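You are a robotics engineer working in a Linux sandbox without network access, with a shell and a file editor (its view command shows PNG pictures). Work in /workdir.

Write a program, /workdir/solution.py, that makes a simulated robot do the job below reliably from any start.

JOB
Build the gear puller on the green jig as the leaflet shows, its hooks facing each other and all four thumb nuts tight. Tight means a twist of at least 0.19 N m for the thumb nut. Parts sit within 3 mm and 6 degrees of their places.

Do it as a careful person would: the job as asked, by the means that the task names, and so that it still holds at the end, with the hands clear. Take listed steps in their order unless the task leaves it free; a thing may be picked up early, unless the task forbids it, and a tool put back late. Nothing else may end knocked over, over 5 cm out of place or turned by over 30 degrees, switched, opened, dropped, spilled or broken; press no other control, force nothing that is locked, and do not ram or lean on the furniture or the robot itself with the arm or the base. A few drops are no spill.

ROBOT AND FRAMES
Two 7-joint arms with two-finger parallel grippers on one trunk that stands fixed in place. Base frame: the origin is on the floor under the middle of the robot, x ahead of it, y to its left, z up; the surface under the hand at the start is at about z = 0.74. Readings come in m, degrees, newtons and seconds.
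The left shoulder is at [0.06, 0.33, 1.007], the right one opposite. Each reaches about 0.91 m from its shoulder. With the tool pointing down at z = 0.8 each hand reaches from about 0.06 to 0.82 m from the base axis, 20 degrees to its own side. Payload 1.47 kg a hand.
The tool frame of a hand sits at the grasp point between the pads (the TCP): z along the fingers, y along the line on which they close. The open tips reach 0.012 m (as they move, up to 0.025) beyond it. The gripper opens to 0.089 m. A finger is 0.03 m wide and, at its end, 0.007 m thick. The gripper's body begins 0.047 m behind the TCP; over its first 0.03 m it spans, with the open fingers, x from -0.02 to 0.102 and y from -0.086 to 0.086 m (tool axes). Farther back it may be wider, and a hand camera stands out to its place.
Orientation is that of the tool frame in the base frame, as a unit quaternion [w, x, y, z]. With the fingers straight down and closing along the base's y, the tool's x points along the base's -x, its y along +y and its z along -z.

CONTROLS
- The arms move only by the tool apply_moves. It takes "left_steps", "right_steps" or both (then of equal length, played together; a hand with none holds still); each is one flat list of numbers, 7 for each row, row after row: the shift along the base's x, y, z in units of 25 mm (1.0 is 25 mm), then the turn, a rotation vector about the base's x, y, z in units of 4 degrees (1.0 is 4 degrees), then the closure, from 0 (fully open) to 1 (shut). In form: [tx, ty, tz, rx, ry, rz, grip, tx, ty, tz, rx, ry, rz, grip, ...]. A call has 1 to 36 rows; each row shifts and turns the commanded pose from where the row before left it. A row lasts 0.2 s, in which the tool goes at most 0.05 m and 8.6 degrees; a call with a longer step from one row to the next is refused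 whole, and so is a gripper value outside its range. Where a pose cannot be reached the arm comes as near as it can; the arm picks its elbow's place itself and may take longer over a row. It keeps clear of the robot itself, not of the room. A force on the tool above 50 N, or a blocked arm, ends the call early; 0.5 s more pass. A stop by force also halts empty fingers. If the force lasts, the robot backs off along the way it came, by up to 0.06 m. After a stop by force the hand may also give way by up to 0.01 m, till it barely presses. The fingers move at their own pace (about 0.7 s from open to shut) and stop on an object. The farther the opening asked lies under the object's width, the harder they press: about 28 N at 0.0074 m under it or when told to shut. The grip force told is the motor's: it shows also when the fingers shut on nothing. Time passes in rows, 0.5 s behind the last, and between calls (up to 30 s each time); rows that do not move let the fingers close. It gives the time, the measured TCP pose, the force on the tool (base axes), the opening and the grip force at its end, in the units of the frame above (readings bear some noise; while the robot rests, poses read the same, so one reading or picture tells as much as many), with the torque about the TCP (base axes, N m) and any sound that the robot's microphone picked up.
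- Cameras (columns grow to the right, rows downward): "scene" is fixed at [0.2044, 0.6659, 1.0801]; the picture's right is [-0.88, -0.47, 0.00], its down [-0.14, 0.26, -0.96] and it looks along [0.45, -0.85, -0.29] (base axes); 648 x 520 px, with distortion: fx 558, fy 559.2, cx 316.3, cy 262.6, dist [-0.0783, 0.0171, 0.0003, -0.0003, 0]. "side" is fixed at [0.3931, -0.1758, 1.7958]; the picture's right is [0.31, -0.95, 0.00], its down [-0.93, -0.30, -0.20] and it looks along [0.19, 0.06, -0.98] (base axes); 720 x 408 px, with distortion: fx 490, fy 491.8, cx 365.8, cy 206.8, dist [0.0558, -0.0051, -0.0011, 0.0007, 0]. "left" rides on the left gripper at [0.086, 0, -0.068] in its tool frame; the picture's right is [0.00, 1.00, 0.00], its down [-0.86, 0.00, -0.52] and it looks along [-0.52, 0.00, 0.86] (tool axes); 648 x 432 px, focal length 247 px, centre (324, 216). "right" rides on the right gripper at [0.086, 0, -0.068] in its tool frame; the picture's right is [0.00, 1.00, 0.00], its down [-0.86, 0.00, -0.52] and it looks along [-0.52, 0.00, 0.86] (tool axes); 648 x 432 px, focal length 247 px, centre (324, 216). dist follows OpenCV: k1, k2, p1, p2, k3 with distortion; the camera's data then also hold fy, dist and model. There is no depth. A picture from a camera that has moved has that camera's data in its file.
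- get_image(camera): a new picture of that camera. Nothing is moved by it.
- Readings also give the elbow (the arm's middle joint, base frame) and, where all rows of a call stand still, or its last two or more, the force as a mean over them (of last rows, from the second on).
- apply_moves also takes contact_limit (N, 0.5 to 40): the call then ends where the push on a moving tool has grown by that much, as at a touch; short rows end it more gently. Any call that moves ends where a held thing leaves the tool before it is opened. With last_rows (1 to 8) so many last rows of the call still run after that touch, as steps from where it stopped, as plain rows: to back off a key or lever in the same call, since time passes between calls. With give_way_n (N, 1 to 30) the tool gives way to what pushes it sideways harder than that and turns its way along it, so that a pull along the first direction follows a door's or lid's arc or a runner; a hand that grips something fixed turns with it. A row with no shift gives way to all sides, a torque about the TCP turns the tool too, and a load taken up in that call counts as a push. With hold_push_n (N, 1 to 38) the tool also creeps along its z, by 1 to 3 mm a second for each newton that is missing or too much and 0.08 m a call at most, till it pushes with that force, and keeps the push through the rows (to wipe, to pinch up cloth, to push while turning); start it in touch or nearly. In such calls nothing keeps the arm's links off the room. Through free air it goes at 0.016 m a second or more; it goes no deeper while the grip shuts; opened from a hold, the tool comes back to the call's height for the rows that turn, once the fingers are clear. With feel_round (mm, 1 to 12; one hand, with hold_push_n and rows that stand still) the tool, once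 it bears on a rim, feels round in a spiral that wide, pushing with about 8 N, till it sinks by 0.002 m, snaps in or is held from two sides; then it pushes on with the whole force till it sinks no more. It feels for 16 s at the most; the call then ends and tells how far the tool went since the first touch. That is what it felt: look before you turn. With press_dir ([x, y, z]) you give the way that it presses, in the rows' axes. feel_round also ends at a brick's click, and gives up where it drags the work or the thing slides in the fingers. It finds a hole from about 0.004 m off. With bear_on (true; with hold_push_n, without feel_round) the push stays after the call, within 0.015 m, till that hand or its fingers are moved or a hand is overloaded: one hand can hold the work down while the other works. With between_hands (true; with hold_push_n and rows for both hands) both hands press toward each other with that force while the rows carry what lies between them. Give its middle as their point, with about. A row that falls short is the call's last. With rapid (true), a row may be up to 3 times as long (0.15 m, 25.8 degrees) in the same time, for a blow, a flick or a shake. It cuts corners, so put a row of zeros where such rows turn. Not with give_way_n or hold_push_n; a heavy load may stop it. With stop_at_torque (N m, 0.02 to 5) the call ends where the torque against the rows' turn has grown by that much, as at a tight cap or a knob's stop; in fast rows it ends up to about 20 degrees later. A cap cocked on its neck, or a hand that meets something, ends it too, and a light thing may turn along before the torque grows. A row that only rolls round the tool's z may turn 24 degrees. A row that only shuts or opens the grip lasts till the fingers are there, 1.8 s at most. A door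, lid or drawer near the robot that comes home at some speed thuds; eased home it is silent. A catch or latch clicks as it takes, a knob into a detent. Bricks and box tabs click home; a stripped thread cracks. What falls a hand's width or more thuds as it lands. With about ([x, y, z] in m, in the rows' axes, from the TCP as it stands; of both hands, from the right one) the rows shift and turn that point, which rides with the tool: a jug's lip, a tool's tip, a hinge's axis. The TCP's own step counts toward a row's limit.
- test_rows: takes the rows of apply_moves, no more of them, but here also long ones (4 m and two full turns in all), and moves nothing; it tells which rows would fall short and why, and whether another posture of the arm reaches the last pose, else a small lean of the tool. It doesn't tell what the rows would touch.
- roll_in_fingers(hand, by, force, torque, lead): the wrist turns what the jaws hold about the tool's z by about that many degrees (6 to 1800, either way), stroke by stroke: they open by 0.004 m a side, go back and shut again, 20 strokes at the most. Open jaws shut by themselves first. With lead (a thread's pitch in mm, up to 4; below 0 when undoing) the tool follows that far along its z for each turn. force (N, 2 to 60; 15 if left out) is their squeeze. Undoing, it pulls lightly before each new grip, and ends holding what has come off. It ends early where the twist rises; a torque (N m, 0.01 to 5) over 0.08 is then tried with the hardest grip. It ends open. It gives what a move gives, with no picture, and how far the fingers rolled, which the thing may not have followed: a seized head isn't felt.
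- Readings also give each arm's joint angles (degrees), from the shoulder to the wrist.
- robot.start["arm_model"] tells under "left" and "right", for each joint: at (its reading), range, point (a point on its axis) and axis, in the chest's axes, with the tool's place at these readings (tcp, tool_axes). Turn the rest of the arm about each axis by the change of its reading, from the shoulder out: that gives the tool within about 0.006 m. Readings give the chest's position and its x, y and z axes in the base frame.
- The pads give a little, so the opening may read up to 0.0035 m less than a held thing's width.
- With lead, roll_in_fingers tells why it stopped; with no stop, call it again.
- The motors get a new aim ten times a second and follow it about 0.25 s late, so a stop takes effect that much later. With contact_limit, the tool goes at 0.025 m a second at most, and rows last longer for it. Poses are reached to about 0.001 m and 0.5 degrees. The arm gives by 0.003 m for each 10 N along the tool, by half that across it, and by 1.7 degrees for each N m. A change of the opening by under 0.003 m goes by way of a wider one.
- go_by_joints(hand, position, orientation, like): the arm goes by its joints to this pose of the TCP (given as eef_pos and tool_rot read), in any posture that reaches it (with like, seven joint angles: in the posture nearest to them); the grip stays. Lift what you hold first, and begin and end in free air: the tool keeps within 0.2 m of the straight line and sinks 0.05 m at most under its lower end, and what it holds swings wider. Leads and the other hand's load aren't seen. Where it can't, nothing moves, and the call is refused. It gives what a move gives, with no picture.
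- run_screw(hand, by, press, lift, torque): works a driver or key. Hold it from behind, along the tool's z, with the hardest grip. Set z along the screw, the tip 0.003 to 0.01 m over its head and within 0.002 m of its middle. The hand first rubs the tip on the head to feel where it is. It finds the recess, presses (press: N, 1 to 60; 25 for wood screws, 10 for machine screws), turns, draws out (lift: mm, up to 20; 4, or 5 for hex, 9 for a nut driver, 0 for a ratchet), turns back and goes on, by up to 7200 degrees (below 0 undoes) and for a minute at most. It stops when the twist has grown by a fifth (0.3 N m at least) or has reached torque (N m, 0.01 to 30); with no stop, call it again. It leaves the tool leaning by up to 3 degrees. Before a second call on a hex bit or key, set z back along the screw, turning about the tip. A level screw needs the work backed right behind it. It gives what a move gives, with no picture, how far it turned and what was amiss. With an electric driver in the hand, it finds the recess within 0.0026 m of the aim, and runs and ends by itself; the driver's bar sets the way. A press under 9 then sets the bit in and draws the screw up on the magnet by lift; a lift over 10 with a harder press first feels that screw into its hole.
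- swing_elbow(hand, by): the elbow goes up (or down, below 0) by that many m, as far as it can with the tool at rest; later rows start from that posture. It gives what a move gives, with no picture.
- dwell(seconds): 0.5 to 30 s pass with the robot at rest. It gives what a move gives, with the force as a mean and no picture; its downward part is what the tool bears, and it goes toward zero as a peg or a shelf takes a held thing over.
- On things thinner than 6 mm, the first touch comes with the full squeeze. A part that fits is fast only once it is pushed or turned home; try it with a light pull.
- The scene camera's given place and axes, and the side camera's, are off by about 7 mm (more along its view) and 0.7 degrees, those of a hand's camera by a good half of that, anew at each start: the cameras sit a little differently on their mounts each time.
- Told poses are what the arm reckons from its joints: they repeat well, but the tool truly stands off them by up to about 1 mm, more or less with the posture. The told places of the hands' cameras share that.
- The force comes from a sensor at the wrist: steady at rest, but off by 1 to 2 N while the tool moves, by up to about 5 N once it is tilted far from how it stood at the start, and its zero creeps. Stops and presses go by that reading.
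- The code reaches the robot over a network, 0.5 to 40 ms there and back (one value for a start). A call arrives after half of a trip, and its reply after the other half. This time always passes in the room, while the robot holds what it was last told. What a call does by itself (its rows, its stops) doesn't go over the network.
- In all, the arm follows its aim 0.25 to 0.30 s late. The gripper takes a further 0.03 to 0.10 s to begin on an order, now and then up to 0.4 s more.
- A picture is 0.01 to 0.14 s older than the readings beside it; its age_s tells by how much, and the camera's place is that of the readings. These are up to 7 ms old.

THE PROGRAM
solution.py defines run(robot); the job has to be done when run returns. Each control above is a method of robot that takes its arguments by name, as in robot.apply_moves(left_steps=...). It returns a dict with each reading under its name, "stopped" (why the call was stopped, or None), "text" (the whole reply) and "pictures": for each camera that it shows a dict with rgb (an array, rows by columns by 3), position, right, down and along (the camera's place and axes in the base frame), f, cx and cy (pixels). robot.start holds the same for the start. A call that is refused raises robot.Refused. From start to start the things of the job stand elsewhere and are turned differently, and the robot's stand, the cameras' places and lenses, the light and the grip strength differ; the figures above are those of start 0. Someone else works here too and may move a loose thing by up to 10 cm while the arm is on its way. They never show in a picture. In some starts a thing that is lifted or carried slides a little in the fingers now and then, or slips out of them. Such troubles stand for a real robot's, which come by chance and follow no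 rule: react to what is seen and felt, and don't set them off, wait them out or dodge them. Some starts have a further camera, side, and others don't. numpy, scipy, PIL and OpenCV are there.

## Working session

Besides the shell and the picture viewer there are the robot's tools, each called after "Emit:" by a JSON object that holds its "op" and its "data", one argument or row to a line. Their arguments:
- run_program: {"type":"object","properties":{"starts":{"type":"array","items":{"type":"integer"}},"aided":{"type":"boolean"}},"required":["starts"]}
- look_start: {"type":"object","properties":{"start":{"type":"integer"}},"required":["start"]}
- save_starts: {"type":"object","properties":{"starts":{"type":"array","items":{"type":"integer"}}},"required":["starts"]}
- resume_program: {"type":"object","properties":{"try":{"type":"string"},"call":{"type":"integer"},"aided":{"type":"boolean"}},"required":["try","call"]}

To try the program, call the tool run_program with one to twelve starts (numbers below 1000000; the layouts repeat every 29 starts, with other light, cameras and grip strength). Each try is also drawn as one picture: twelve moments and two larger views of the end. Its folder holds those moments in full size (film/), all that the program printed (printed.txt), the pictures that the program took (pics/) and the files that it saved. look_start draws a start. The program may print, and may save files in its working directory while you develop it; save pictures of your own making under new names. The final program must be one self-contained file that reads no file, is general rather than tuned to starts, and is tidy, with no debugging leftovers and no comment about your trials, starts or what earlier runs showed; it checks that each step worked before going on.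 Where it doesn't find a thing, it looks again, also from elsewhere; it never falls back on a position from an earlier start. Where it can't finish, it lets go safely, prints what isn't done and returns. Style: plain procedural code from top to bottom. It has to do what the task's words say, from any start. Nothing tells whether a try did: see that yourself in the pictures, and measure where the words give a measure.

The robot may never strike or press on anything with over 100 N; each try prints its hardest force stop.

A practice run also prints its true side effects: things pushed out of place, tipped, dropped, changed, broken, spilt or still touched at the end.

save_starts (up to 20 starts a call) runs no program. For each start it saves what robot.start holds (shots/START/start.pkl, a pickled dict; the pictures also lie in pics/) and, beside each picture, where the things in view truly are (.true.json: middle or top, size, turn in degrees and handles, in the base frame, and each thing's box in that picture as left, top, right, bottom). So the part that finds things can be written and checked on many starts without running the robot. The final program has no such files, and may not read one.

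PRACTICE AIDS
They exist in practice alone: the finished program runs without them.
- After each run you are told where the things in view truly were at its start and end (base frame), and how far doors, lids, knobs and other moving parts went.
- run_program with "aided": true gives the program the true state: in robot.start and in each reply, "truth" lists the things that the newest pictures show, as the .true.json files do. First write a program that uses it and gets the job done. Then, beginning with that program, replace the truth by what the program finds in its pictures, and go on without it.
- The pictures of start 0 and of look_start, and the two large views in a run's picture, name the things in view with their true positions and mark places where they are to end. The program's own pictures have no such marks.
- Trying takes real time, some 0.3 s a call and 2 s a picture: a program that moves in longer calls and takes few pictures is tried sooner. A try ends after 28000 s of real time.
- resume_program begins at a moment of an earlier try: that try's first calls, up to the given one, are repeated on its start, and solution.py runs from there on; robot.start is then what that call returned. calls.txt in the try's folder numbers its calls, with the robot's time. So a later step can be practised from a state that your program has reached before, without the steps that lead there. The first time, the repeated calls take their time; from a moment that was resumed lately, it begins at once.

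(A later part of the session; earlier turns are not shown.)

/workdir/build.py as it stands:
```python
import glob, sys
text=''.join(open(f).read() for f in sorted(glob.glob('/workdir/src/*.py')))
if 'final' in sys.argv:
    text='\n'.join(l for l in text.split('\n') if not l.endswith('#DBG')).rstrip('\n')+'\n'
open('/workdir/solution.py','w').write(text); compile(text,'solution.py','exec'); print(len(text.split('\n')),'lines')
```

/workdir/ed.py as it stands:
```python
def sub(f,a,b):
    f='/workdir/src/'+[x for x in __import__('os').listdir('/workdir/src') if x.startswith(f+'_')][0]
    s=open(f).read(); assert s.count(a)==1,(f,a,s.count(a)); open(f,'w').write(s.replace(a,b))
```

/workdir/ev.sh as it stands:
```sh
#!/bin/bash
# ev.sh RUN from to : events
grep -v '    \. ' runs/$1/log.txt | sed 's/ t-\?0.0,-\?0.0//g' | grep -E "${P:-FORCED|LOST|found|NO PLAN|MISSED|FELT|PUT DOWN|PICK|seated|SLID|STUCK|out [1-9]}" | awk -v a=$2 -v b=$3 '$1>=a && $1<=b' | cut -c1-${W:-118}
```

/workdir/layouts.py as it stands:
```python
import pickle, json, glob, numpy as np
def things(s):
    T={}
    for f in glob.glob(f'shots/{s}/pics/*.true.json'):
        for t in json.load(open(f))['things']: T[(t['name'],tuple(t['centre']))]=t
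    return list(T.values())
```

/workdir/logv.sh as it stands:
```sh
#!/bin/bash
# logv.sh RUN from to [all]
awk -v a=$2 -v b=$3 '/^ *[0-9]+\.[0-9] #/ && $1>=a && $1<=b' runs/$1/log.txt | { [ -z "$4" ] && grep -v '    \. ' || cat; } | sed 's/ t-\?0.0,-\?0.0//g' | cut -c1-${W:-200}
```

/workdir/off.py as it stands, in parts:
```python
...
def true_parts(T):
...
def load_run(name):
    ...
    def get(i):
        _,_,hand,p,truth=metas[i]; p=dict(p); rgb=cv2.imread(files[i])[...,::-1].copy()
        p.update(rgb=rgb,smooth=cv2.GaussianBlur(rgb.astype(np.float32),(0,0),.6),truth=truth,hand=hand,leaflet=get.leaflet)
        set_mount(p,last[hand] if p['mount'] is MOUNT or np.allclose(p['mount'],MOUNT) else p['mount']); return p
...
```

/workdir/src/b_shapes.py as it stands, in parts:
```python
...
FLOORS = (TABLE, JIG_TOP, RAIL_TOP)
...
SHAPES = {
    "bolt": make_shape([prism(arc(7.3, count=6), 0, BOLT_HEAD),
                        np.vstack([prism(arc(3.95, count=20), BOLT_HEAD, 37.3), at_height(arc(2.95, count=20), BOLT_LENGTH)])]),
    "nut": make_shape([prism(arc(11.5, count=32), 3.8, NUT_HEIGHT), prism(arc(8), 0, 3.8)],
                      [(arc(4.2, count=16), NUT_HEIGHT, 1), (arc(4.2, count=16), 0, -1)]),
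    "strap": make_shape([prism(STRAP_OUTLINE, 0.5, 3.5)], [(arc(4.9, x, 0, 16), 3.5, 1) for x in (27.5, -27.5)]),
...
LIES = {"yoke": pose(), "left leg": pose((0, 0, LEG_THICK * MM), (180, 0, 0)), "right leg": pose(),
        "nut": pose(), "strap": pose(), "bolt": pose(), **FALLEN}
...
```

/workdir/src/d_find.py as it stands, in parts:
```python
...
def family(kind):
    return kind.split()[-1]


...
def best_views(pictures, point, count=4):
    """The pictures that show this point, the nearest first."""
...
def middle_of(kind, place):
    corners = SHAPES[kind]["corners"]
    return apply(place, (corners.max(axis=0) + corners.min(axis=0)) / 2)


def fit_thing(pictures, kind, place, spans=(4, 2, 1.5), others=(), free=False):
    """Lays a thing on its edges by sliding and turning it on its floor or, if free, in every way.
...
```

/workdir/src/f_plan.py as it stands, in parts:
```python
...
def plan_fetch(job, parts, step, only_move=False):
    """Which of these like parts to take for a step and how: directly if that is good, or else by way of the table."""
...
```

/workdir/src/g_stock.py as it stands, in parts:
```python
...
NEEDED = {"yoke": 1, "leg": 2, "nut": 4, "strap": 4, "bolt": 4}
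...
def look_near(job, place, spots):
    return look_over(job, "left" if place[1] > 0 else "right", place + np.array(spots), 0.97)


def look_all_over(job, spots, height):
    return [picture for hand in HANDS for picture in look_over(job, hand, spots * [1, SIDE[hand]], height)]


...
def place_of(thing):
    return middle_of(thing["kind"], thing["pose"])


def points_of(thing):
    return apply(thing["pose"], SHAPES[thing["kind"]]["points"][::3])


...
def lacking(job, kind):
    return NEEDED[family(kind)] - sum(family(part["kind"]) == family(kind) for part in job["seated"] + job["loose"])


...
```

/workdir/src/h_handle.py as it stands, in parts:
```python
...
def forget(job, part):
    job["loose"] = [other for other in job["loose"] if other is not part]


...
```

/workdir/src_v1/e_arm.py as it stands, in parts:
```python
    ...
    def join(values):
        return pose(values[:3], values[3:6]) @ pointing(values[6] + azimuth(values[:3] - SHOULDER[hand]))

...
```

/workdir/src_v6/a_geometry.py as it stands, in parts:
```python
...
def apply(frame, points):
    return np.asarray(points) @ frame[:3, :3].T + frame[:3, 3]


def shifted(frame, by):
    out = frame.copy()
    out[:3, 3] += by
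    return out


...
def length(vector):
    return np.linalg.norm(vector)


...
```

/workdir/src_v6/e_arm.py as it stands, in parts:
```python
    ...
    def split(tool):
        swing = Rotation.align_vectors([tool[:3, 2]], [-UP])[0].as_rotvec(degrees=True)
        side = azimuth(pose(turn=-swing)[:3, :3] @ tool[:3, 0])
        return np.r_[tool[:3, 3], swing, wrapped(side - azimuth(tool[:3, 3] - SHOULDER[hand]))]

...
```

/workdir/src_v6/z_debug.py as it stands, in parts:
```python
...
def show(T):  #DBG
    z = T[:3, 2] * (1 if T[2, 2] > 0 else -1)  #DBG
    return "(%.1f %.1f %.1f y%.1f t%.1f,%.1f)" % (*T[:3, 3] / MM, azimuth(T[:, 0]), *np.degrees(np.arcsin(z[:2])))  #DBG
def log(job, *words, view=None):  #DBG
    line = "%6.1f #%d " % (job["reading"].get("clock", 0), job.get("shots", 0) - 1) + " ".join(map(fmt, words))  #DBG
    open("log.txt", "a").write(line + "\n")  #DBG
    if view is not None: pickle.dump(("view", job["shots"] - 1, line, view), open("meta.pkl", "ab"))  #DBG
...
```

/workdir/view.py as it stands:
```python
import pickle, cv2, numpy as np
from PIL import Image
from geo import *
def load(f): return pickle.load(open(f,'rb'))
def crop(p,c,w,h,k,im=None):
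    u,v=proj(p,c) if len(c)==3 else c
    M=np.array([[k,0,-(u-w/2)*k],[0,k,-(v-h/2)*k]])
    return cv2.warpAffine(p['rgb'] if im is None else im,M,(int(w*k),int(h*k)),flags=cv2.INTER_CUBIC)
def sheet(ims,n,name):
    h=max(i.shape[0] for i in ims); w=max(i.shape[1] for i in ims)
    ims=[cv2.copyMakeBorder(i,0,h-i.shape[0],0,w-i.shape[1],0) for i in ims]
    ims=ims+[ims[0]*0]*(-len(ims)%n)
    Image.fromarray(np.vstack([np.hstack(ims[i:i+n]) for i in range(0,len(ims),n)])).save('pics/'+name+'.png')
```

View /workdir/pics/m.png

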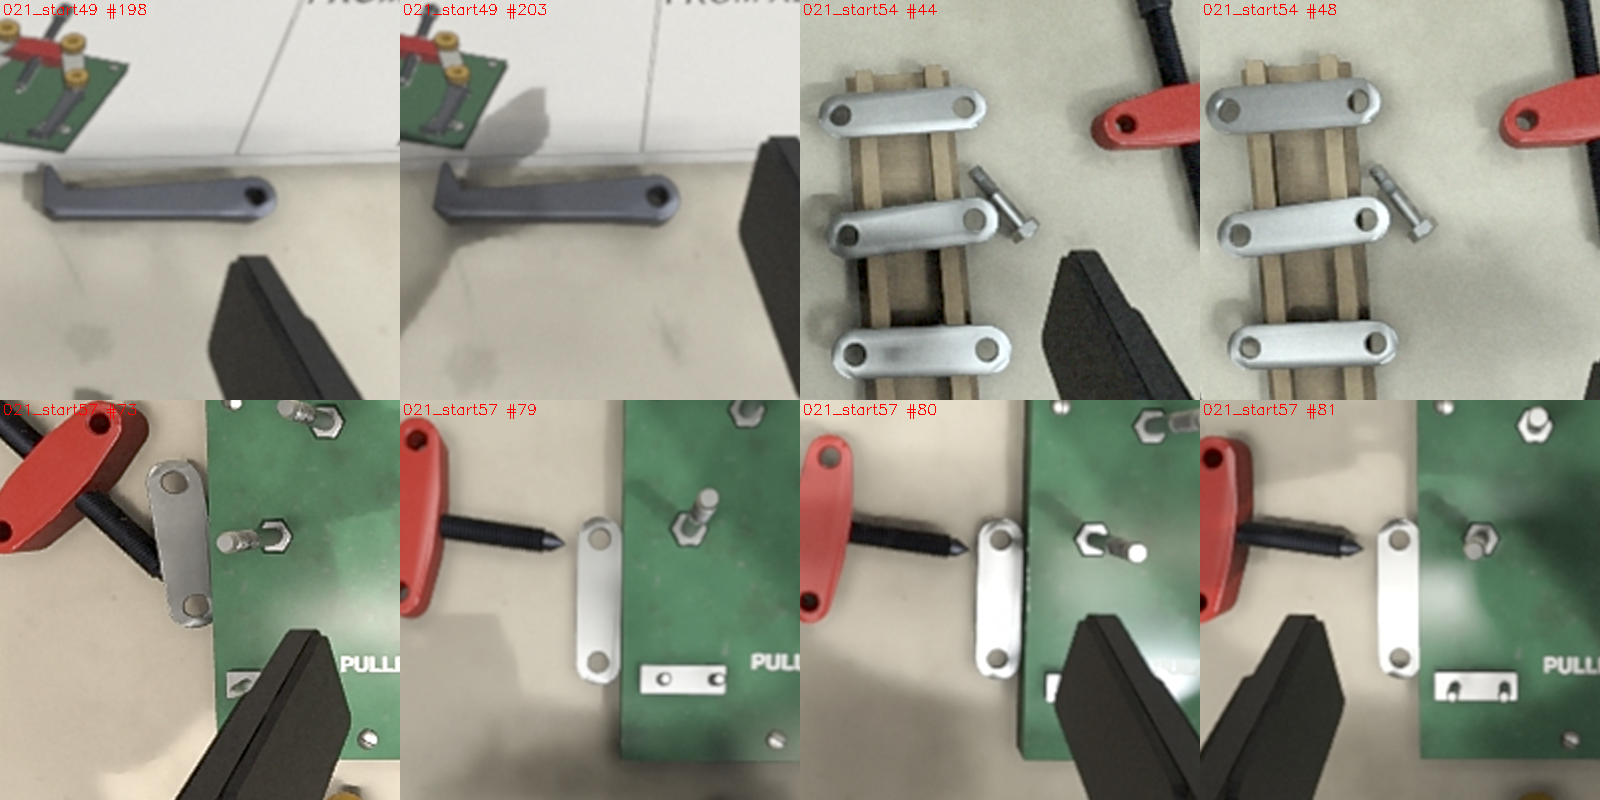

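```bash
cd /workdir && P="FORCED|LOST|found|NO PLAN|MISSED|PUT DOWN|PICK|STUCK|SEAT|TAKEN|seated" W=125 ./ev.sh 021_start49 1000 1230 | head -20; echo; P="FORCED|LOST|found|NO PLAN|MISSED|PUT DOWN|PICK|STUCK|CHECKED|FELT" W=125 ./ev.sh 021_start53 0 99999 | awk '/PICK yoke/{f=1} f' | head -50
```

```text
1007.2 #126 SEAT yoke 0.3 (639.5 35.0 770.8 y0.0)
1019.8 #128 seated yoke 0.466 (-0.1 0.3 0.0 y0.1)
1019.8 #128 PICK left leg right True 5.84 (700.9 -78.2 767.0 y1.2) 0.027 0.002
1037.3 #129 SEAT left leg 0.473 (548.7 92.2 783.6 y-1.7)
1039.3 #129 LOST left leg
1089.3 #136 found left leg 0.528 (803.4 -23.8 740.0 y-87.8)
1089.3 #136 NO PLAN
1121.2 #139 found right leg 0.699 (708.1 -266.4 740.0 y-4.3)
1227.5 #155 found right leg 0.592 (803.6 -23.8 740.0 y-88.1)
1227.5 #155 PICK right leg right True 13.3 (684.2 -264.6 767.0 y-4.3) 0.028 0.002

1751.3 #262 PICK yoke left True 10.8 (686.9 86.2 755.5 y95.0) 0.0889 0.0015
1772.8 #263 FORCED DROP yoke 10 18 (654.6 -17.7 816.8 y29.4 t-0.1,-0.1)
1774.1 #263 LOST yoke
1792.2 #266 found yoke 0.599 (680.2 5.1 747.9 y29.8 t10.1,-4.5)
1813.4 #269 CHECKED JIG 6 6
1813.4 #269 PICK yoke right False 46.3 (681.6 2.5 766.2 y27.9 t-0.4,-10.3) 0.0889 0.0015
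1825.0 #270 PUT DOWN yoke (375.7 -63.7 740.0 y60.0) (374.6 -65.5 758.5 y60.0 t-6.0,-10.4)
1835.1 #270 PICK yoke right True 6.63 (375.7 -63.7 755.5 y60.0) 0.0889 0.0015
1849.3 #271 FORCED DROP yoke 10 14 (639.2 -65.0 818.7 y0.3 t0.2,0.0)
1850.6 #271 LOST yoke
1863.4 #274 found yoke 0.624 (586.9 -54.8 755.0 y3.8)
1883.1 #277 CHECKED JIG 6 6
1883.1 #277 PICK yoke right False 41.7 (617.8 -52.7 781.4 y3.8) 0.023 0.0015
1893.7 #278 PUT DOWN yoke (376.1 -64.1 740.0 y30.0) (403.4 -48.3 767.3 y30.0)
1896.2 #278 FORCED DROP yoke 5 17 (564.7 -51.6 891.1 y10.6 t-0.1,0.1)
1897.2 #278 LOST yoke
1915.2 #281 found yoke 0.694 (578.4 -54.7 752.0 y3.6)
1935.8 #284 CHECKED JIG 6 6
1935.8 #284 PICK yoke right False 47.3 (580.2 -82.7 779.0 y93.6) 0.0345 0.002
1948.0 #285 PUT DOWN yoke (376.3 -64.7 740.0 y0.0) (376.3 -92.8 767.7 y90.0)
1950.1 #285 FORCED DROP yoke 4 15 (550.7 -84.4 882.8 y92.6 t-0.2,0.1)
1951.2 #285 LOST yoke
1971.9 #288 found yoke 0.618 (585.5 -89.9 758.4 y-4.0 t-5.7,8.4)
1992.4 #291 CHECKED JIG 6 4
2234.8 #332 found lying bolt 0.403 (609.7 266.9 752.0 y-170.2)
2234.8 #332 PICK lying bolt left False 59.1 (605.5 267.7 778.5 y9.8 t-0.7,3.9) 0.02 0.001
2496.0 #374 found lying bolt 0.378 (500.3 250.8 747.7 y-173.8 t17.9,5.8)
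2496.0 #374 PICK lying bolt left False 64.1 (495.3 252.3 780.8 y7.8 t-5.9,2.9) 0.02 0.001
2529.9 #375 PICK lying bolt left False 64.1 (500.0 250.3 780.8 y7.7 t-5.9,2.9) 0.02 0.001
2535.3 #376 MISSED 0
2537.5 #376 PICK lying bolt left False 69 (494.1 249.7 783.3 y8.8 t-17.8,1.2) 0.02 0.001
2547.3 #377 MISSED 0
2549.5 #377 PICK lying bolt left False 76.1 (500.8 251.0 780.8 y10.1 t-6.0,2.7) 0.02 0.001
2555.3 #378 MISSED 0
```

```bash
cd /workdir && W=190 ./logv.sh 021_start49 1025 1046 all; cat natdrops.py; python3 natdrops.py 2>&1 | tail -70
```

```text
1029.5 #128    . r rows 15  (701.0 -77.7 890.4 y1.0 t-0.1,-0.2) F [-0.10 -0.70 -0.20] M [0.12 0.00 0.02] op 59.7 0.1   
1029.5 #128    . miss r [0.13 0.49 0.40] [0.23 -0.11 -0.19] spare 22.7
1030.8 #128    . r rows 4  (700.5 -78.0 821.6 y1.1 t0.0,-0.2) F [-0.10 -0.60 0.00] M [0.09 -0.01 0.01] op 59.7 0.1   
1030.8 #128    . miss r [-0.37 0.19 0.62] [0.23 0.00 -0.08] spare 33.3
1030.8 #129 check left leg 0.665 [0.67, 0.54, 0.34, 0.37] (741.6 -77.2 740.0 y1.2) was left leg (741.9 -77.3 740.0 y1.2)
1031.9 #129    . r rows 1  (701.2 -78.3 822.0 y1.1 t0.0,-0.2) F [0.00 -0.50 -0.10] M [0.08 0.00 0.02] op 26.4 0.1   
1034.7 #129    . r rows 11 {'contact_limit': 5} (700.7 -78.0 767.8 y1.1 t0.0,-0.2) F [-0.10 -0.50 -0.20] M [0.07 -0.02 0.01] op 26.4 0.2   
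1035.7 #129    . r rows 1  (700.6 -78.2 767.6 y1.1 t0.0,-0.2) F [-0.40 -0.90 -0.20] M [0.08 0.01 0.01] op 15.7 24.5   HT leg -2.7 4.8 19.6 180 91
1035.7 #129    out 0
1037.3 #129    . r rows 5  (700.0 -78.4 820.8 y1.1 t0.1,-0.2) F [-0.40 -0.80 -2.4] M [0.13 -0.06 0.01] op 15.7 25.1   HT leg -3.1 4.6 19.8 180 91
1037.3 #129    . miss r [-0.59 -0.30 -0.18] [0.23 0.12 -0.04] spare 33.5
1037.3 #129 SEAT left leg 0.473 (548.7 92.2 783.6 y-1.7)
1039.3 #129    . r rows 12  (630.2 -0.9 837.7 y-0.7 t0.2,-0.1) F [0.00 -1.9 -1.1] M [0.30 0.04 0.01] op 0.0 20 stopped in row 8 (right hand): the held thing left the tool; {'heard': 'thud', 
1039.3 #129    . miss r [0.00 0.00 0.00] [0.00 0.00 0.00] spare 60.8
1039.3 #129 LOST left leg
1040.5 #129    . r rows 3  (630.4 0.7 838.3 y-0.5 t-0.0,-0.1) F [0.00 -0.60 0.00] M [0.10 -0.01 0.01] op 0.0 20.1   HT bolt 9.6 -2.2 71.3 0 29
1041.5 #129    . r rows 1  (630.4 0.7 838.3 y-0.5 t-0.0,-0.1) F [0.00 -0.70 -0.10] M [0.12 -0.01 0.01] op 8.1 0   
1043.2 #129    . r rows 2  (630.5 0.8 857.8 y-0.5 t-0.0,-0.1) F [-0.10 -0.70 -0.10] M [0.11 -0.02 0.01] op 8.1 0.1   
1043.2 #129    . miss r [0.30 1.7 0.10] [-0.00 -0.23 0.23] spare 57.8
1043.2 #129 LOOK NEAR ['leg'] [0.63 -0.00]
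1045.4 #129    . r rows 6  (515.8 0.1 890.2 y0.2 t-28.1,0.1) F [-0.40 -0.60 0.10] M [0.08 -0.07 0.05] op 88.7 0.1   
1045.4 #129    . miss r [-0.03 1.0 0.20] [-0.14 -0.13 0.08] spare 240
import glob,re,sys,numpy as np
for f in sorted(glob.glob('runs/01[457]_*/log.txt')+glob.glob('runs/01[89]_*/log.txt')+glob.glob('runs/02*/log.txt')):
    L=open(f).read().split('\n'); j=next((l for l in L if 'leaflet (' in l),None)
    if not j: continue
    J=np.array([float(x) for x in j.split('(')[1].split()[:2]])
    for i,l in enumerate(L):
        if ' LOST ' in l and not any('FORCED' in x for x in L[i-6:i]):
            nx=next((x for x in L[i:] if ' found ' in x),'')
            m=re.search(r'\(([-\d.]+) ([-\d.]+) ([-\d.]+)',nx); p=np.array([float(x) for x in m.groups()]) if m else np.zeros(3)
            d=p[:2]-J; print(f[5:-8],l.split()[0],l.split()[-1],' '.join(nx.split()[3:5]),'rel %.0f %.0f z%.0f'%(*d,p[2]),'ON JIG' if abs(d).max()<100 else '')
014_start13 472.2 yoke yoke 0.741 rel 42 145 z740 
014_start15 317.9 leg right leg rel 131 63 z740 
014_start2 85.2 bolt lying bolt rel -21 124 z740 
014_start2 150.7 bolt lying bolt rel -29 103 z740 
014_start2 499.9 strap strap 0.64 rel 81 280 z755 
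014_start2 537.8 strap strap 0.583 rel 60 213 z740 
014_start25 1332.8 nut  rel -675 65 z0 
014_start26 132.9 bolt lying bolt rel -29 77 z752 ON JIG
014_start26 376.7 strap strap 0.72 rel 71 56 z752 ON JIG
014_start28 364.2 strap strap 0.56 rel 32 254 z740 
014_start4 244.2 strap strap 0.647 rel 39 42 z752 ON JIG
014_start4 432.2 strap strap 0.643 rel 2 282 z755 
014_start4 469.7 strap strap 0.626 rel 45 196 z740 
014_start6 201.2 strap strap 0.615 rel 19 218 z740 
014_start6 272.0 strap strap 0.622 rel -172 47 z740 
014_start6 465.4 strap strap 0.607 rel 19 158 z740 
014_start7 571.0 nut nut 0.735 rel -50 -142 z740 
015_start28 222.4 strap strap 0.583 rel -114 225 z740 
015_start7 82.2 bolt lying bolt rel -109 365 z740 
015_start7 190.9 bolt bolt 0.711 rel 159 289 z740 
015_start7 299.4 strap strap 0.716 rel 47 104 z740 
015_start7 842.2 nut nut 0.824 rel -0 -138 z740 
015_start9 817.4 nut lying nut rel -2 -160 z740 
017_start0 276.4 yoke yoke 0.715 rel 272 317 z740 
017_start12 998.1 strap strap 0.49 rel 38 28 z772 ON JIG
017_start19 350.8 bolt bolt 0.719 rel 32 -3 z752 ON JIG
017_start19 884.0 nut lying nut rel 116 -186 z740 
017_start2 141.1 bolt lying bolt rel -54 102 z740 
017_start2 179.7 bolt lying bolt rel -52 105 z740 
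017_start6 729.3 strap strap 0.616 rel -0 134 z740 
017_start6 917.8 nut nut 0.717 rel 49 -204 z740 
019_start32 283.4 yoke yoke 0.722 rel 110 93 z740 
019_start34 210.4 strap strap 0.631 rel 64 147 z740 
019_start36 1409.0 nut nut 0.723 rel -22 -129 z740 
019_start39 342.1 leg hook-down leg rel -127 1 z740 
019_start39 470.7 strap strap 0.651 rel 35 189 z744 
019_start39 810.1 nut nut 0.775 rel 15 56 z784 ON JIG
019_start39 878.0 nut nut 0.735 rel -17 -194 z736 
019_start46 459.7 strap strap 0.588 rel 46 281 z755 
019_start46 585.1 yoke yoke 0.757 rel -199 50 z740 
019_start46 1270.6 nut nut 0.66 rel -55 -2 z752 ON JIG
019_start46 1367.8 nut lying nut rel -209 -222 z740 
019_start46 1629.4 nut  rel -624 15 z0 
020_start101 86.4 bolt lying bolt rel 25 179 z752 
020_start101 500.5 bolt bolt 0.585 rel 33 92 z740 ON JIG
020_start101 2242.3 bolt lying bolt rel 21 147 z763 
020_start102 128.5 bolt bolt 0.641 rel 15 56 z748 ON JIG
020_start102 273.4 strap strap 0.629 rel 112 -32 z740 
020_start102 338.2 strap strap 0.656 rel 10 146 z740 
020_start103 108.8 bolt lying bolt rel 12 -22 z752 ON JIG
020_start103 362.6 yoke yoke 0.747 rel 72 169 z740 
020_start103 495.6 strap strap 0.608 rel 78 175 z740 
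020_start103 1200.9 nut nut 0.704 rel 121 -170 z740 
020_start105 435.3 leg left leg rel -90 -128 z740 
020_start106 246.1 leg left leg rel 100 -112 z740 
020_start109 184.3 strap strap 0.646 rel -71 229 z749 
020_start109 332.4 leg right leg rel 56 -137 z740 
020_start109 420.2 leg left leg rel -140 75 z740 
021_start48 964.3 bolt bolt 0.381 rel 160 93 z742 
021_start48 1752.0 bolt lying bolt rel -34 -33 z752 ON JIG
021_start48 1968.0 yoke yoke 0.661 rel 124 89 z746 
021_start48 2073.7 leg hook-up leg rel 260 -197 z740 
021_start49 1039.3 leg left leg rel 228 -59 z740 
021_start51 439.8 bolt lying bolt rel 5 40 z752 ON JIG
021_start51 1119.7 leg right leg rel 50 -378 z740 
021_start51 1251.5 nut nut 0.705 rel -11 201 z740 
021_start51 1483.8 nut nut 0.804 rel 95 -99 z740 ON JIG
021_start52 590.6 bolt lying bolt rel 134 14 z740 
021_start52 835.7 bolt lying bolt rel 134 19 z740 
021_start56 738.4 nut nut 0.628 rel 24 -209 z740 
```

```bash
cd /workdir && cat > stest.py <<'E'
exec(open('off.py').read())
import glob,re
rng=np.random.default_rng(0); out=[]
for d in sorted(glob.glob('runs/021_start*')+glob.glob('runs/019_start*')):
    r=d.split('/')[1]; get,_=load_run(r); L=open(d+'/log.txt').read().split('\n'); n=0
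    for k,l in enumerate(L):
        if 'LOOK NEAR' in l and 'LOST' in ' '.join(L[k-8:k]) and n<3:
            n+=1; i=int(l.split()[1][1:]); mid=np.array([float(x) for x in l.split('[')[-1].rstrip(']').split()])
            P=[get(j) for j in range(i+1,i+4)]; T=[t for t in P[-1]['truth'] if t['tilt']<3 or (t['tilt']>177 and 'nut' not in t['name'])]
            for kind,place in true_parts(T):
                c=middle_of(kind,place)
                if length(c[:2]-mid)<.14 and np.abs(c[:2]-get.jig[:2,3]).max()>.09:
                    place[2,3]=min(FLOORS,key=lambda z:abs(z-place[2,3])); V=best_views(P,c)
                    a=rng.uniform(0,6.3); off=shifted(place,np.array([np.cos(a),np.sin(a),0])*rng.uniform(.012,.03))
                    f=[max([fit_thing([v],kind,p)[1] for v in V],default=-1) for p in (place,off)]
                    out.append((family(kind),*f,len(V)))
for k in NEEDED:
    a=np.array([o[1:] for o in out if o[0]==k and o[3]]); print(k,len(a),'true',np.percentile(a[:,0],[0,3,10,50]),'moved',np.percentile(a[:,1],[50,75,90,100]))
E
python3 stest.py
```

```text
yoke 18 true [0.31 0.31 0.31 0.74] moved [0.13 0.16 0.18 0.24]
leg 19 true [0.6  0.6  0.62 0.67] moved [0.23 0.31 0.35 0.42]
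nut 45 true [0.6  0.63 0.67 0.79] moved [0.11 0.13 0.17 0.25]
strap 7 true [0.55 0.56 0.58 0.69] moved [0.13 0.16 0.2  0.25]
bolt 23 true [0.47 0.54 0.59 0.68] moved [0.16 0.18 0.23 0.63]
```

```bash
cd /workdir && cp -r src src_v7 && python3 - <<'E'
from ed import sub
sub('g','''def look_for(job, names, near=None):
    """Searches for the lacking parts of these names, however they lie: near a place first, then all over the table.
''','''def forget(job, part):
    job["loose"] = [other for other in job["loose"] if other is not part]


def forget_moved(job, pictures, middle):
    """Forgets the loose parts round a place that the pictures don't show where they were."""
    for part in [part for part in job["loose"] if length(place_of(part)[:2] - middle) < 0.12]:
        views = best_views(pictures, place_of(part))
        if views and all(fit_thing([view], part["kind"], part["pose"])[1] < 0.36 for view in views):
            log(job, "GONE", part["kind"], show(part["pose"]))  #DBG
            forget(job, part)


def look_for(job, near=None):
    """Searches for the lacking parts, however they lie: near a place first, then all over the table.
''')
sub('g','''        kinds = [kind for kind in LIES if family(kind) in names and lacking(job, kind)]
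        if not kinds:
            return
        log(job, "LOOK", "ALL OVER" if middle is None else "NEAR", names, middle)  #DBG
        pictures = look_all_over(job, spots, height) if middle is None else look_near(job, middle, spots)
        for kind in kinds:
            things''','''        if not any(lacking(job, name) for name in NEEDED):
            return
        log(job, "LOOK", "ALL OVER" if middle is None else "NEAR", [name for name in NEEDED if lacking(job, name)], middle)  #DBG
        if middle is None:
            pictures = look_all_over(job, spots, height)
        else:
            pictures = look_near(job, middle, spots)
            forget_moved(job, pictures, middle)
        for kind in [kind for kind in LIES if lacking(job, kind)]:
            things''')
sub('g','look_for(job, NEEDED)','look_for(job)')
sub('h','''def forget(job, part):
    job["loose"] = [other for other in job["loose"] if other is not part]


''','')
sub('h','look_for(job, [family(kind)], place_of(part)[:2])','look_for(job, place_of(part)[:2])')
sub('h','''putting down


def neighbours''','''putting down

def neighbours''')
sub('i','''    if len(job["seated"]) < len(seated):
        look_for(job, ("bolt", "strap"), middle)''','''    if len(job["seated"]) < len(seated):
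        look_for(job, middle)''')
sub('i','look_for(job, [family(step["kind"])], places[-1])','look_for(job, places[-1])')
sub('i','look_for(job, [name], place_of(parts[0])[:2] if parts else None)','look_for(job, place_of(parts[0])[:2] if parts else None)')
sub('i','''def plans_for(job, steps):
    """Plans that serve the first of the steps, the most pressing first.

    Before the yoke goes on, parts are moved that would end up under its spindle. A part that has fallen over or onto
    something comes before those that lie ready.
    """
    wanted = steps[0]["kind"]
    parts = [part for part in job["loose"] if family(part["kind"]) == family(wanted) and len(part.get("failed", [])) < 4]
    if wanted == "yoke":
        yoke = apply(job["jig"]["pose"] @ steps[0]["seat"], SHAPES["yoke"]["points"])
        for part in job["loose"]:
            if part["kind"] != "yoke" and cdist(points_of(part)[:, :2], yoke[:, :2]).min() < 0.015:
                step = min(steps, key=lambda step: (step["kind"] != part["kind"], family(step["kind"]) != family(part["kind"])))
                yield plan_fetch(job, [part], step, only_move=True)
''','''def plans_to_clear(job, steps, thing, gap):
    """Plans that move the other loose parts away that lie within this gap of a thing."""
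    for part in job["loose"]:
        if family(part["kind"]) != family(thing["kind"]) and cdist(points_of(part)[:, :2], points_of(thing)[:, :2]).min() < gap:
            step = min(steps, key=lambda step: (step["kind"] != part["kind"], family(step["kind"]) != family(part["kind"])))
            yield plan_fetch(job, [part], step, only_move=True)


def plans_for(job, steps):
    """Plans that serve the first of the steps, the most pressing first.

    Before the yoke goes on, parts are moved that would end up under its spindle. A part that has fallen over or onto
    something comes before those that lie ready. If none can be taken, their neighbours are moved away.
    """
    wanted = steps[0]["kind"]
    parts = [part for part in job["loose"] if family(part["kind"]) == family(wanted) and len(part.get("failed", [])) < 4]
    if wanted == "yoke":
        yield from plans_to_clear(job, steps, {"kind": wanted, "pose": job["jig"]["pose"] @ steps[0]["seat"]}, 0.015)
''')
sub('i','''        yield plan_fetch(job, group, steps[0])
''','''        yield plan_fetch(job, group, steps[0])
    for part in parts:
        yield from plans_to_clear(job, steps, part, 0.025)
''')
E
grep -n "look_for" src/*.py *.py | grep -v "^solution" ; cat dropsim.py | head -60
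```

```text
src/g_stock.py:124:def look_for(job, near=None):
src/g_stock.py:176:    look_for(job)
src/h_handle.py:21:        look_for(job, place_of(part)[:2])
src/i_seat.py:61:        look_for(job, middle)
src/i_seat.py:243:        look_for(job, places[-1])
src/i_seat.py:272:    look_for(job, place_of(parts[0])[:2] if parts else None)
exp_turn.py:7:    forget(job, part); look_for(job, part["kind"], middle_of(part)[:2]); tr(job, family(part["kind"]))
stocktest.py:7:    global survey,look_for
stocktest.py:9:    keep=look_for; survey=lambda job:P; look_for=lambda *a:None
stocktest.py:10:    job=newjob(); t0=time.time(); take_stock(job); look_for=keep
# random landings of a part during its step: can it be planned?
exec(open('plansim.py').read().split("if __name__")[0])
rng=np.random.default_rng(int(sys.argv[1])); fam=sys.argv[2]; N=int(sys.argv[3])
import copy
bad=0
for n in range(N):
    s=int(rng.integers(29)); job=fake(s); job['mistakes']=[]; steps=leaflet_steps()
    idx=[i for i,st in enumerate(steps) if family(st['kind'])==fam]; i=idx[-1] if fam!='strap' else idx[-1]
    # seat everything before
    for st in steps[:i]:
        c=[p for p in job['loose'] if p['kind']==st['kind']]; p=min(c,key=lambda p:length(place_of(p)-job['jig']['pose'][:3,3])); forget(job,p)
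        job['seated'].append({'kind':st['kind'],'pose':job['jig']['pose']@st['seat']})
    p=[p for p in job['loose'] if p['kind']==steps[i]['kind']][0]; forget(job,p)
    a=place_of(p); b=(job['jig']['pose']@steps[i]['seat'])[:3,3]
    for _ in range(200):
        m=a+(b-a)*rng.uniform(0,1)+rng.normal(0,.03,3); K=[k for k in LIES if family(k)==fam]; kind=K[rng.integers(len(K))]
        th={'kind':kind,'pose':flat(m[0],m[1],TABLE,rng.uniform(0,360))@pose(-middle_of(kind,pose())*[1,1,0])}
        P=points_of(th); P=P[P[:,2]>TABLE+1*MM]
        if depths(P,everything(job)).max()<-0.5*MM and (apply(inverse(job['leaflet']),P)[:,0]<0).all(): break
    job['loose'].append(th); gap=-max(depths(P+[0,0,0],[t]).max() if False else -cdist(P[:,:2],points_of(t)[:,:2]).min() for t in everything(job) if t is not th)
    out=sim(s,job,True,(i,1))[0]
    if 'NO' in out or 'END' in out: bad+=1; print(s,kind,'gap %.0f'%(gap/MM),out[:150],flush=True)
print(fam,bad,'of',N)
```

```bash
cd /workdir; cat plansim.py; (timeout 500 python3 dropsim.py 1 bolt 70 > o1.txt 2>&1 &  timeout 500 python3 dropsim.py 2 nut 70 > o2.txt 2>&1; wait); cat o1.txt o2.txt | cut -c1-200
```

```text
exec(open('off.py').read())
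def log(*a,**k): pass
JIGS=pickle.load(open('jigs.pkl','rb'))
def fake(s):
    T=things(s); jig=flat(*JIGS[s],JIG_TOP)
    job={'aim':{h:parking(h) for h in HANDS},'jig':{'kind':'jig','pose':jig},'seated':[],'leaflet':flat(jig[0,3]+.245,jig[1,3],TABLE),'loose':[{'kind':k,'pose':p} for k,p in true_parts(T)]}
    for t in T:
        if t['name']=='leaflet' and abs(t['centre'][1]-jig[1,3])<.2:
            job['leaflet']=flat(*t['centre'][:2],TABLE,t['yaw']+90)@flat(-.053,0,0); job['real']=1
    for f in sorted(glob.glob('runs/*_start*/log.txt')):
        if int(f.split('start')[1].split('/')[0])%29==s:
            for l in open(f):
                if 'leaflet (' in l:
                    w=l.split('leaflet (')[1].split(); job['leaflet']=flat(float(w[0])*MM,float(w[1])*MM,TABLE,float(w[3][1:].rstrip(')')))@flat(0,{0:-.0174,2:.005,21:.004,23:.004,25:.004,6:.013,8:-.0056}.get(s,0)*('runs/01'+'0' in f),0); job['real']=1; break
    st=np.array([p['pose'][:3,3] for p in job['loose'] if p['kind']=='strap'])
    job['fixtures']=[{'kind':'rest','pose':flat(*st.mean(0)[:2],TABLE,azimuth(np.linalg.svd(st-st.mean(0))[2][0]))}]
    return job
def tl(T): return '%d'%round(np.degrees(np.arccos(-T[2,2])))
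def sim(s,job,quiet=False,only=None):
    out=[]; t0=time.time(); steps=leaflet_steps(); job.setdefault('mistakes',[])
    if only is not None: steps=steps[only[0]:]; 
    n=0
    while steps:
        n+=1
        if only is not None and n>only[1]: break
        kind=steps[0]['kind']; txt=kind.split()[-1][0]
        for _ in range(8):
            plan=next((p for p in plans_for(job,steps) if p['cost']<np.inf),None)
            if not plan:
                txt+='NOPLAN'
                for p in job['loose']:
                    if family(p['kind'])==family(kind):
                        m=place_of(p); txt+='[%s d%.3f az%.0f leaf%s]'%(show(p['pose']),min(length((m-SHOULDER[h])[:2]) for h in HANDS),azimuth(m-SHOULDER['left' if m[1]>0 else 'right']),fmt(apply(inverse(job['leaflet']),m)[:2]))
                break
            part=plan['part']; g=plan['grasp']; step=plan['step']; forget(job,part); want=step['kind']
            if family(want)!=family(kind): txt+='(CLEAR %s)'%part['kind']
            txt+='%s%s/%d'%(plan['hand'][0].upper(),tl(g['tool'])+('w' if g['width']>.07 else '')+('l%d'%(g['low']*1000) if kind=='strap' and g['width']>.07 else ''),plan['cost'])
            job['aim']={h:parking(h) for h in HANDS}; job['aim'][plan['hand']]=part['pose']@g['tool']
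            hold=dict(part=part,hand=plan['hand'],width=g['width'],held=inverse(g['tool']))
            if plan['direct'] and part['kind'].startswith('lying'):
                turn_over(job,hold,want,g); txt+='T'
            elif plan['direct'] and part['kind']!=want:
                held=hold['held']@flat(0,0,0,g['side']*(want=='nut'))@LIES[part['kind']]@inverse(LIES[want]); A,B=meeting(hold['hand'],held,want); h=OTHER_HAND[hold['hand']]
                hold.update(hand=h,width=TAKING_OVER[family(want)][0]['width'],held=inverse(B)@A@held); part['kind']=want; job['aim'][h]=B; txt+='H'
            elif plan['direct']:
                part['pose']=best_seating(relief(job),plan['hand'],want,job['jig']['pose']@step['seat'],hold['held'],g['width'])[1]
                if kind=='nut': txt+='s%d'%stroke_for(job,hold,part['pose'])['angle']
                job['seated'].append(part); break
            place,_=plan_put_down(job,hold,step); txt+='>'
            if place is part['pose']: txt+='NOSPOT'; break
            part['pose']=place; part['moves']=part.get('moves',0)+1; job['loose'].append(part)
        else: txt+='ENDLESS'
        out.append(txt); steps.pop(0)
    if not quiet: print(s,'*' if 'real' in job else '','%.0fs'%(time.time()-t0),*out,flush=True)
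    return out
if __name__=='__main__':
    for s in map(int,sys.argv[1:]): sim(s,fake(s))
bolt 0 of 70
nut 0 of 70
```

```bash
cd /workdir && python3 build.py && grep -c "FORCED" solution.py; python3 - <<'E'
import ast,builtins
src=open('/workdir/solution.py').read(); t=ast.parse(src)
defined=set(dir(builtins))
for n in ast.walk(t):
    if isinstance(n,(ast.FunctionDef,)): defined.add(n.name)
    if isinstance(n,ast.arg): defined.add(n.arg)
    if isinstance(n,ast.Name) and isinstance(n.ctx,ast.Store): defined.add(n.id)
    if isinstance(n,ast.alias): defined.add(n.asname or n.name)
    if isinstance(n,ast.ExceptHandler) and n.name: defined.add(n.name)
used={n.id for n in ast.walk(t) if isinstance(n,ast.Name) and isinstance(n.ctx,ast.Load)}
print('undefined',used-defined)
top={n.name for n in t.body if isinstance(n,ast.FunctionDef)}|{x.id for n in t.body if isinstance(n,ast.Assign) for y in n.targets for x in ast.walk(y) if isinstance(x,ast.Name)}
print('unused',top-used)
E
```

```text
1786 lines
0
undefined set()
unused set()
```

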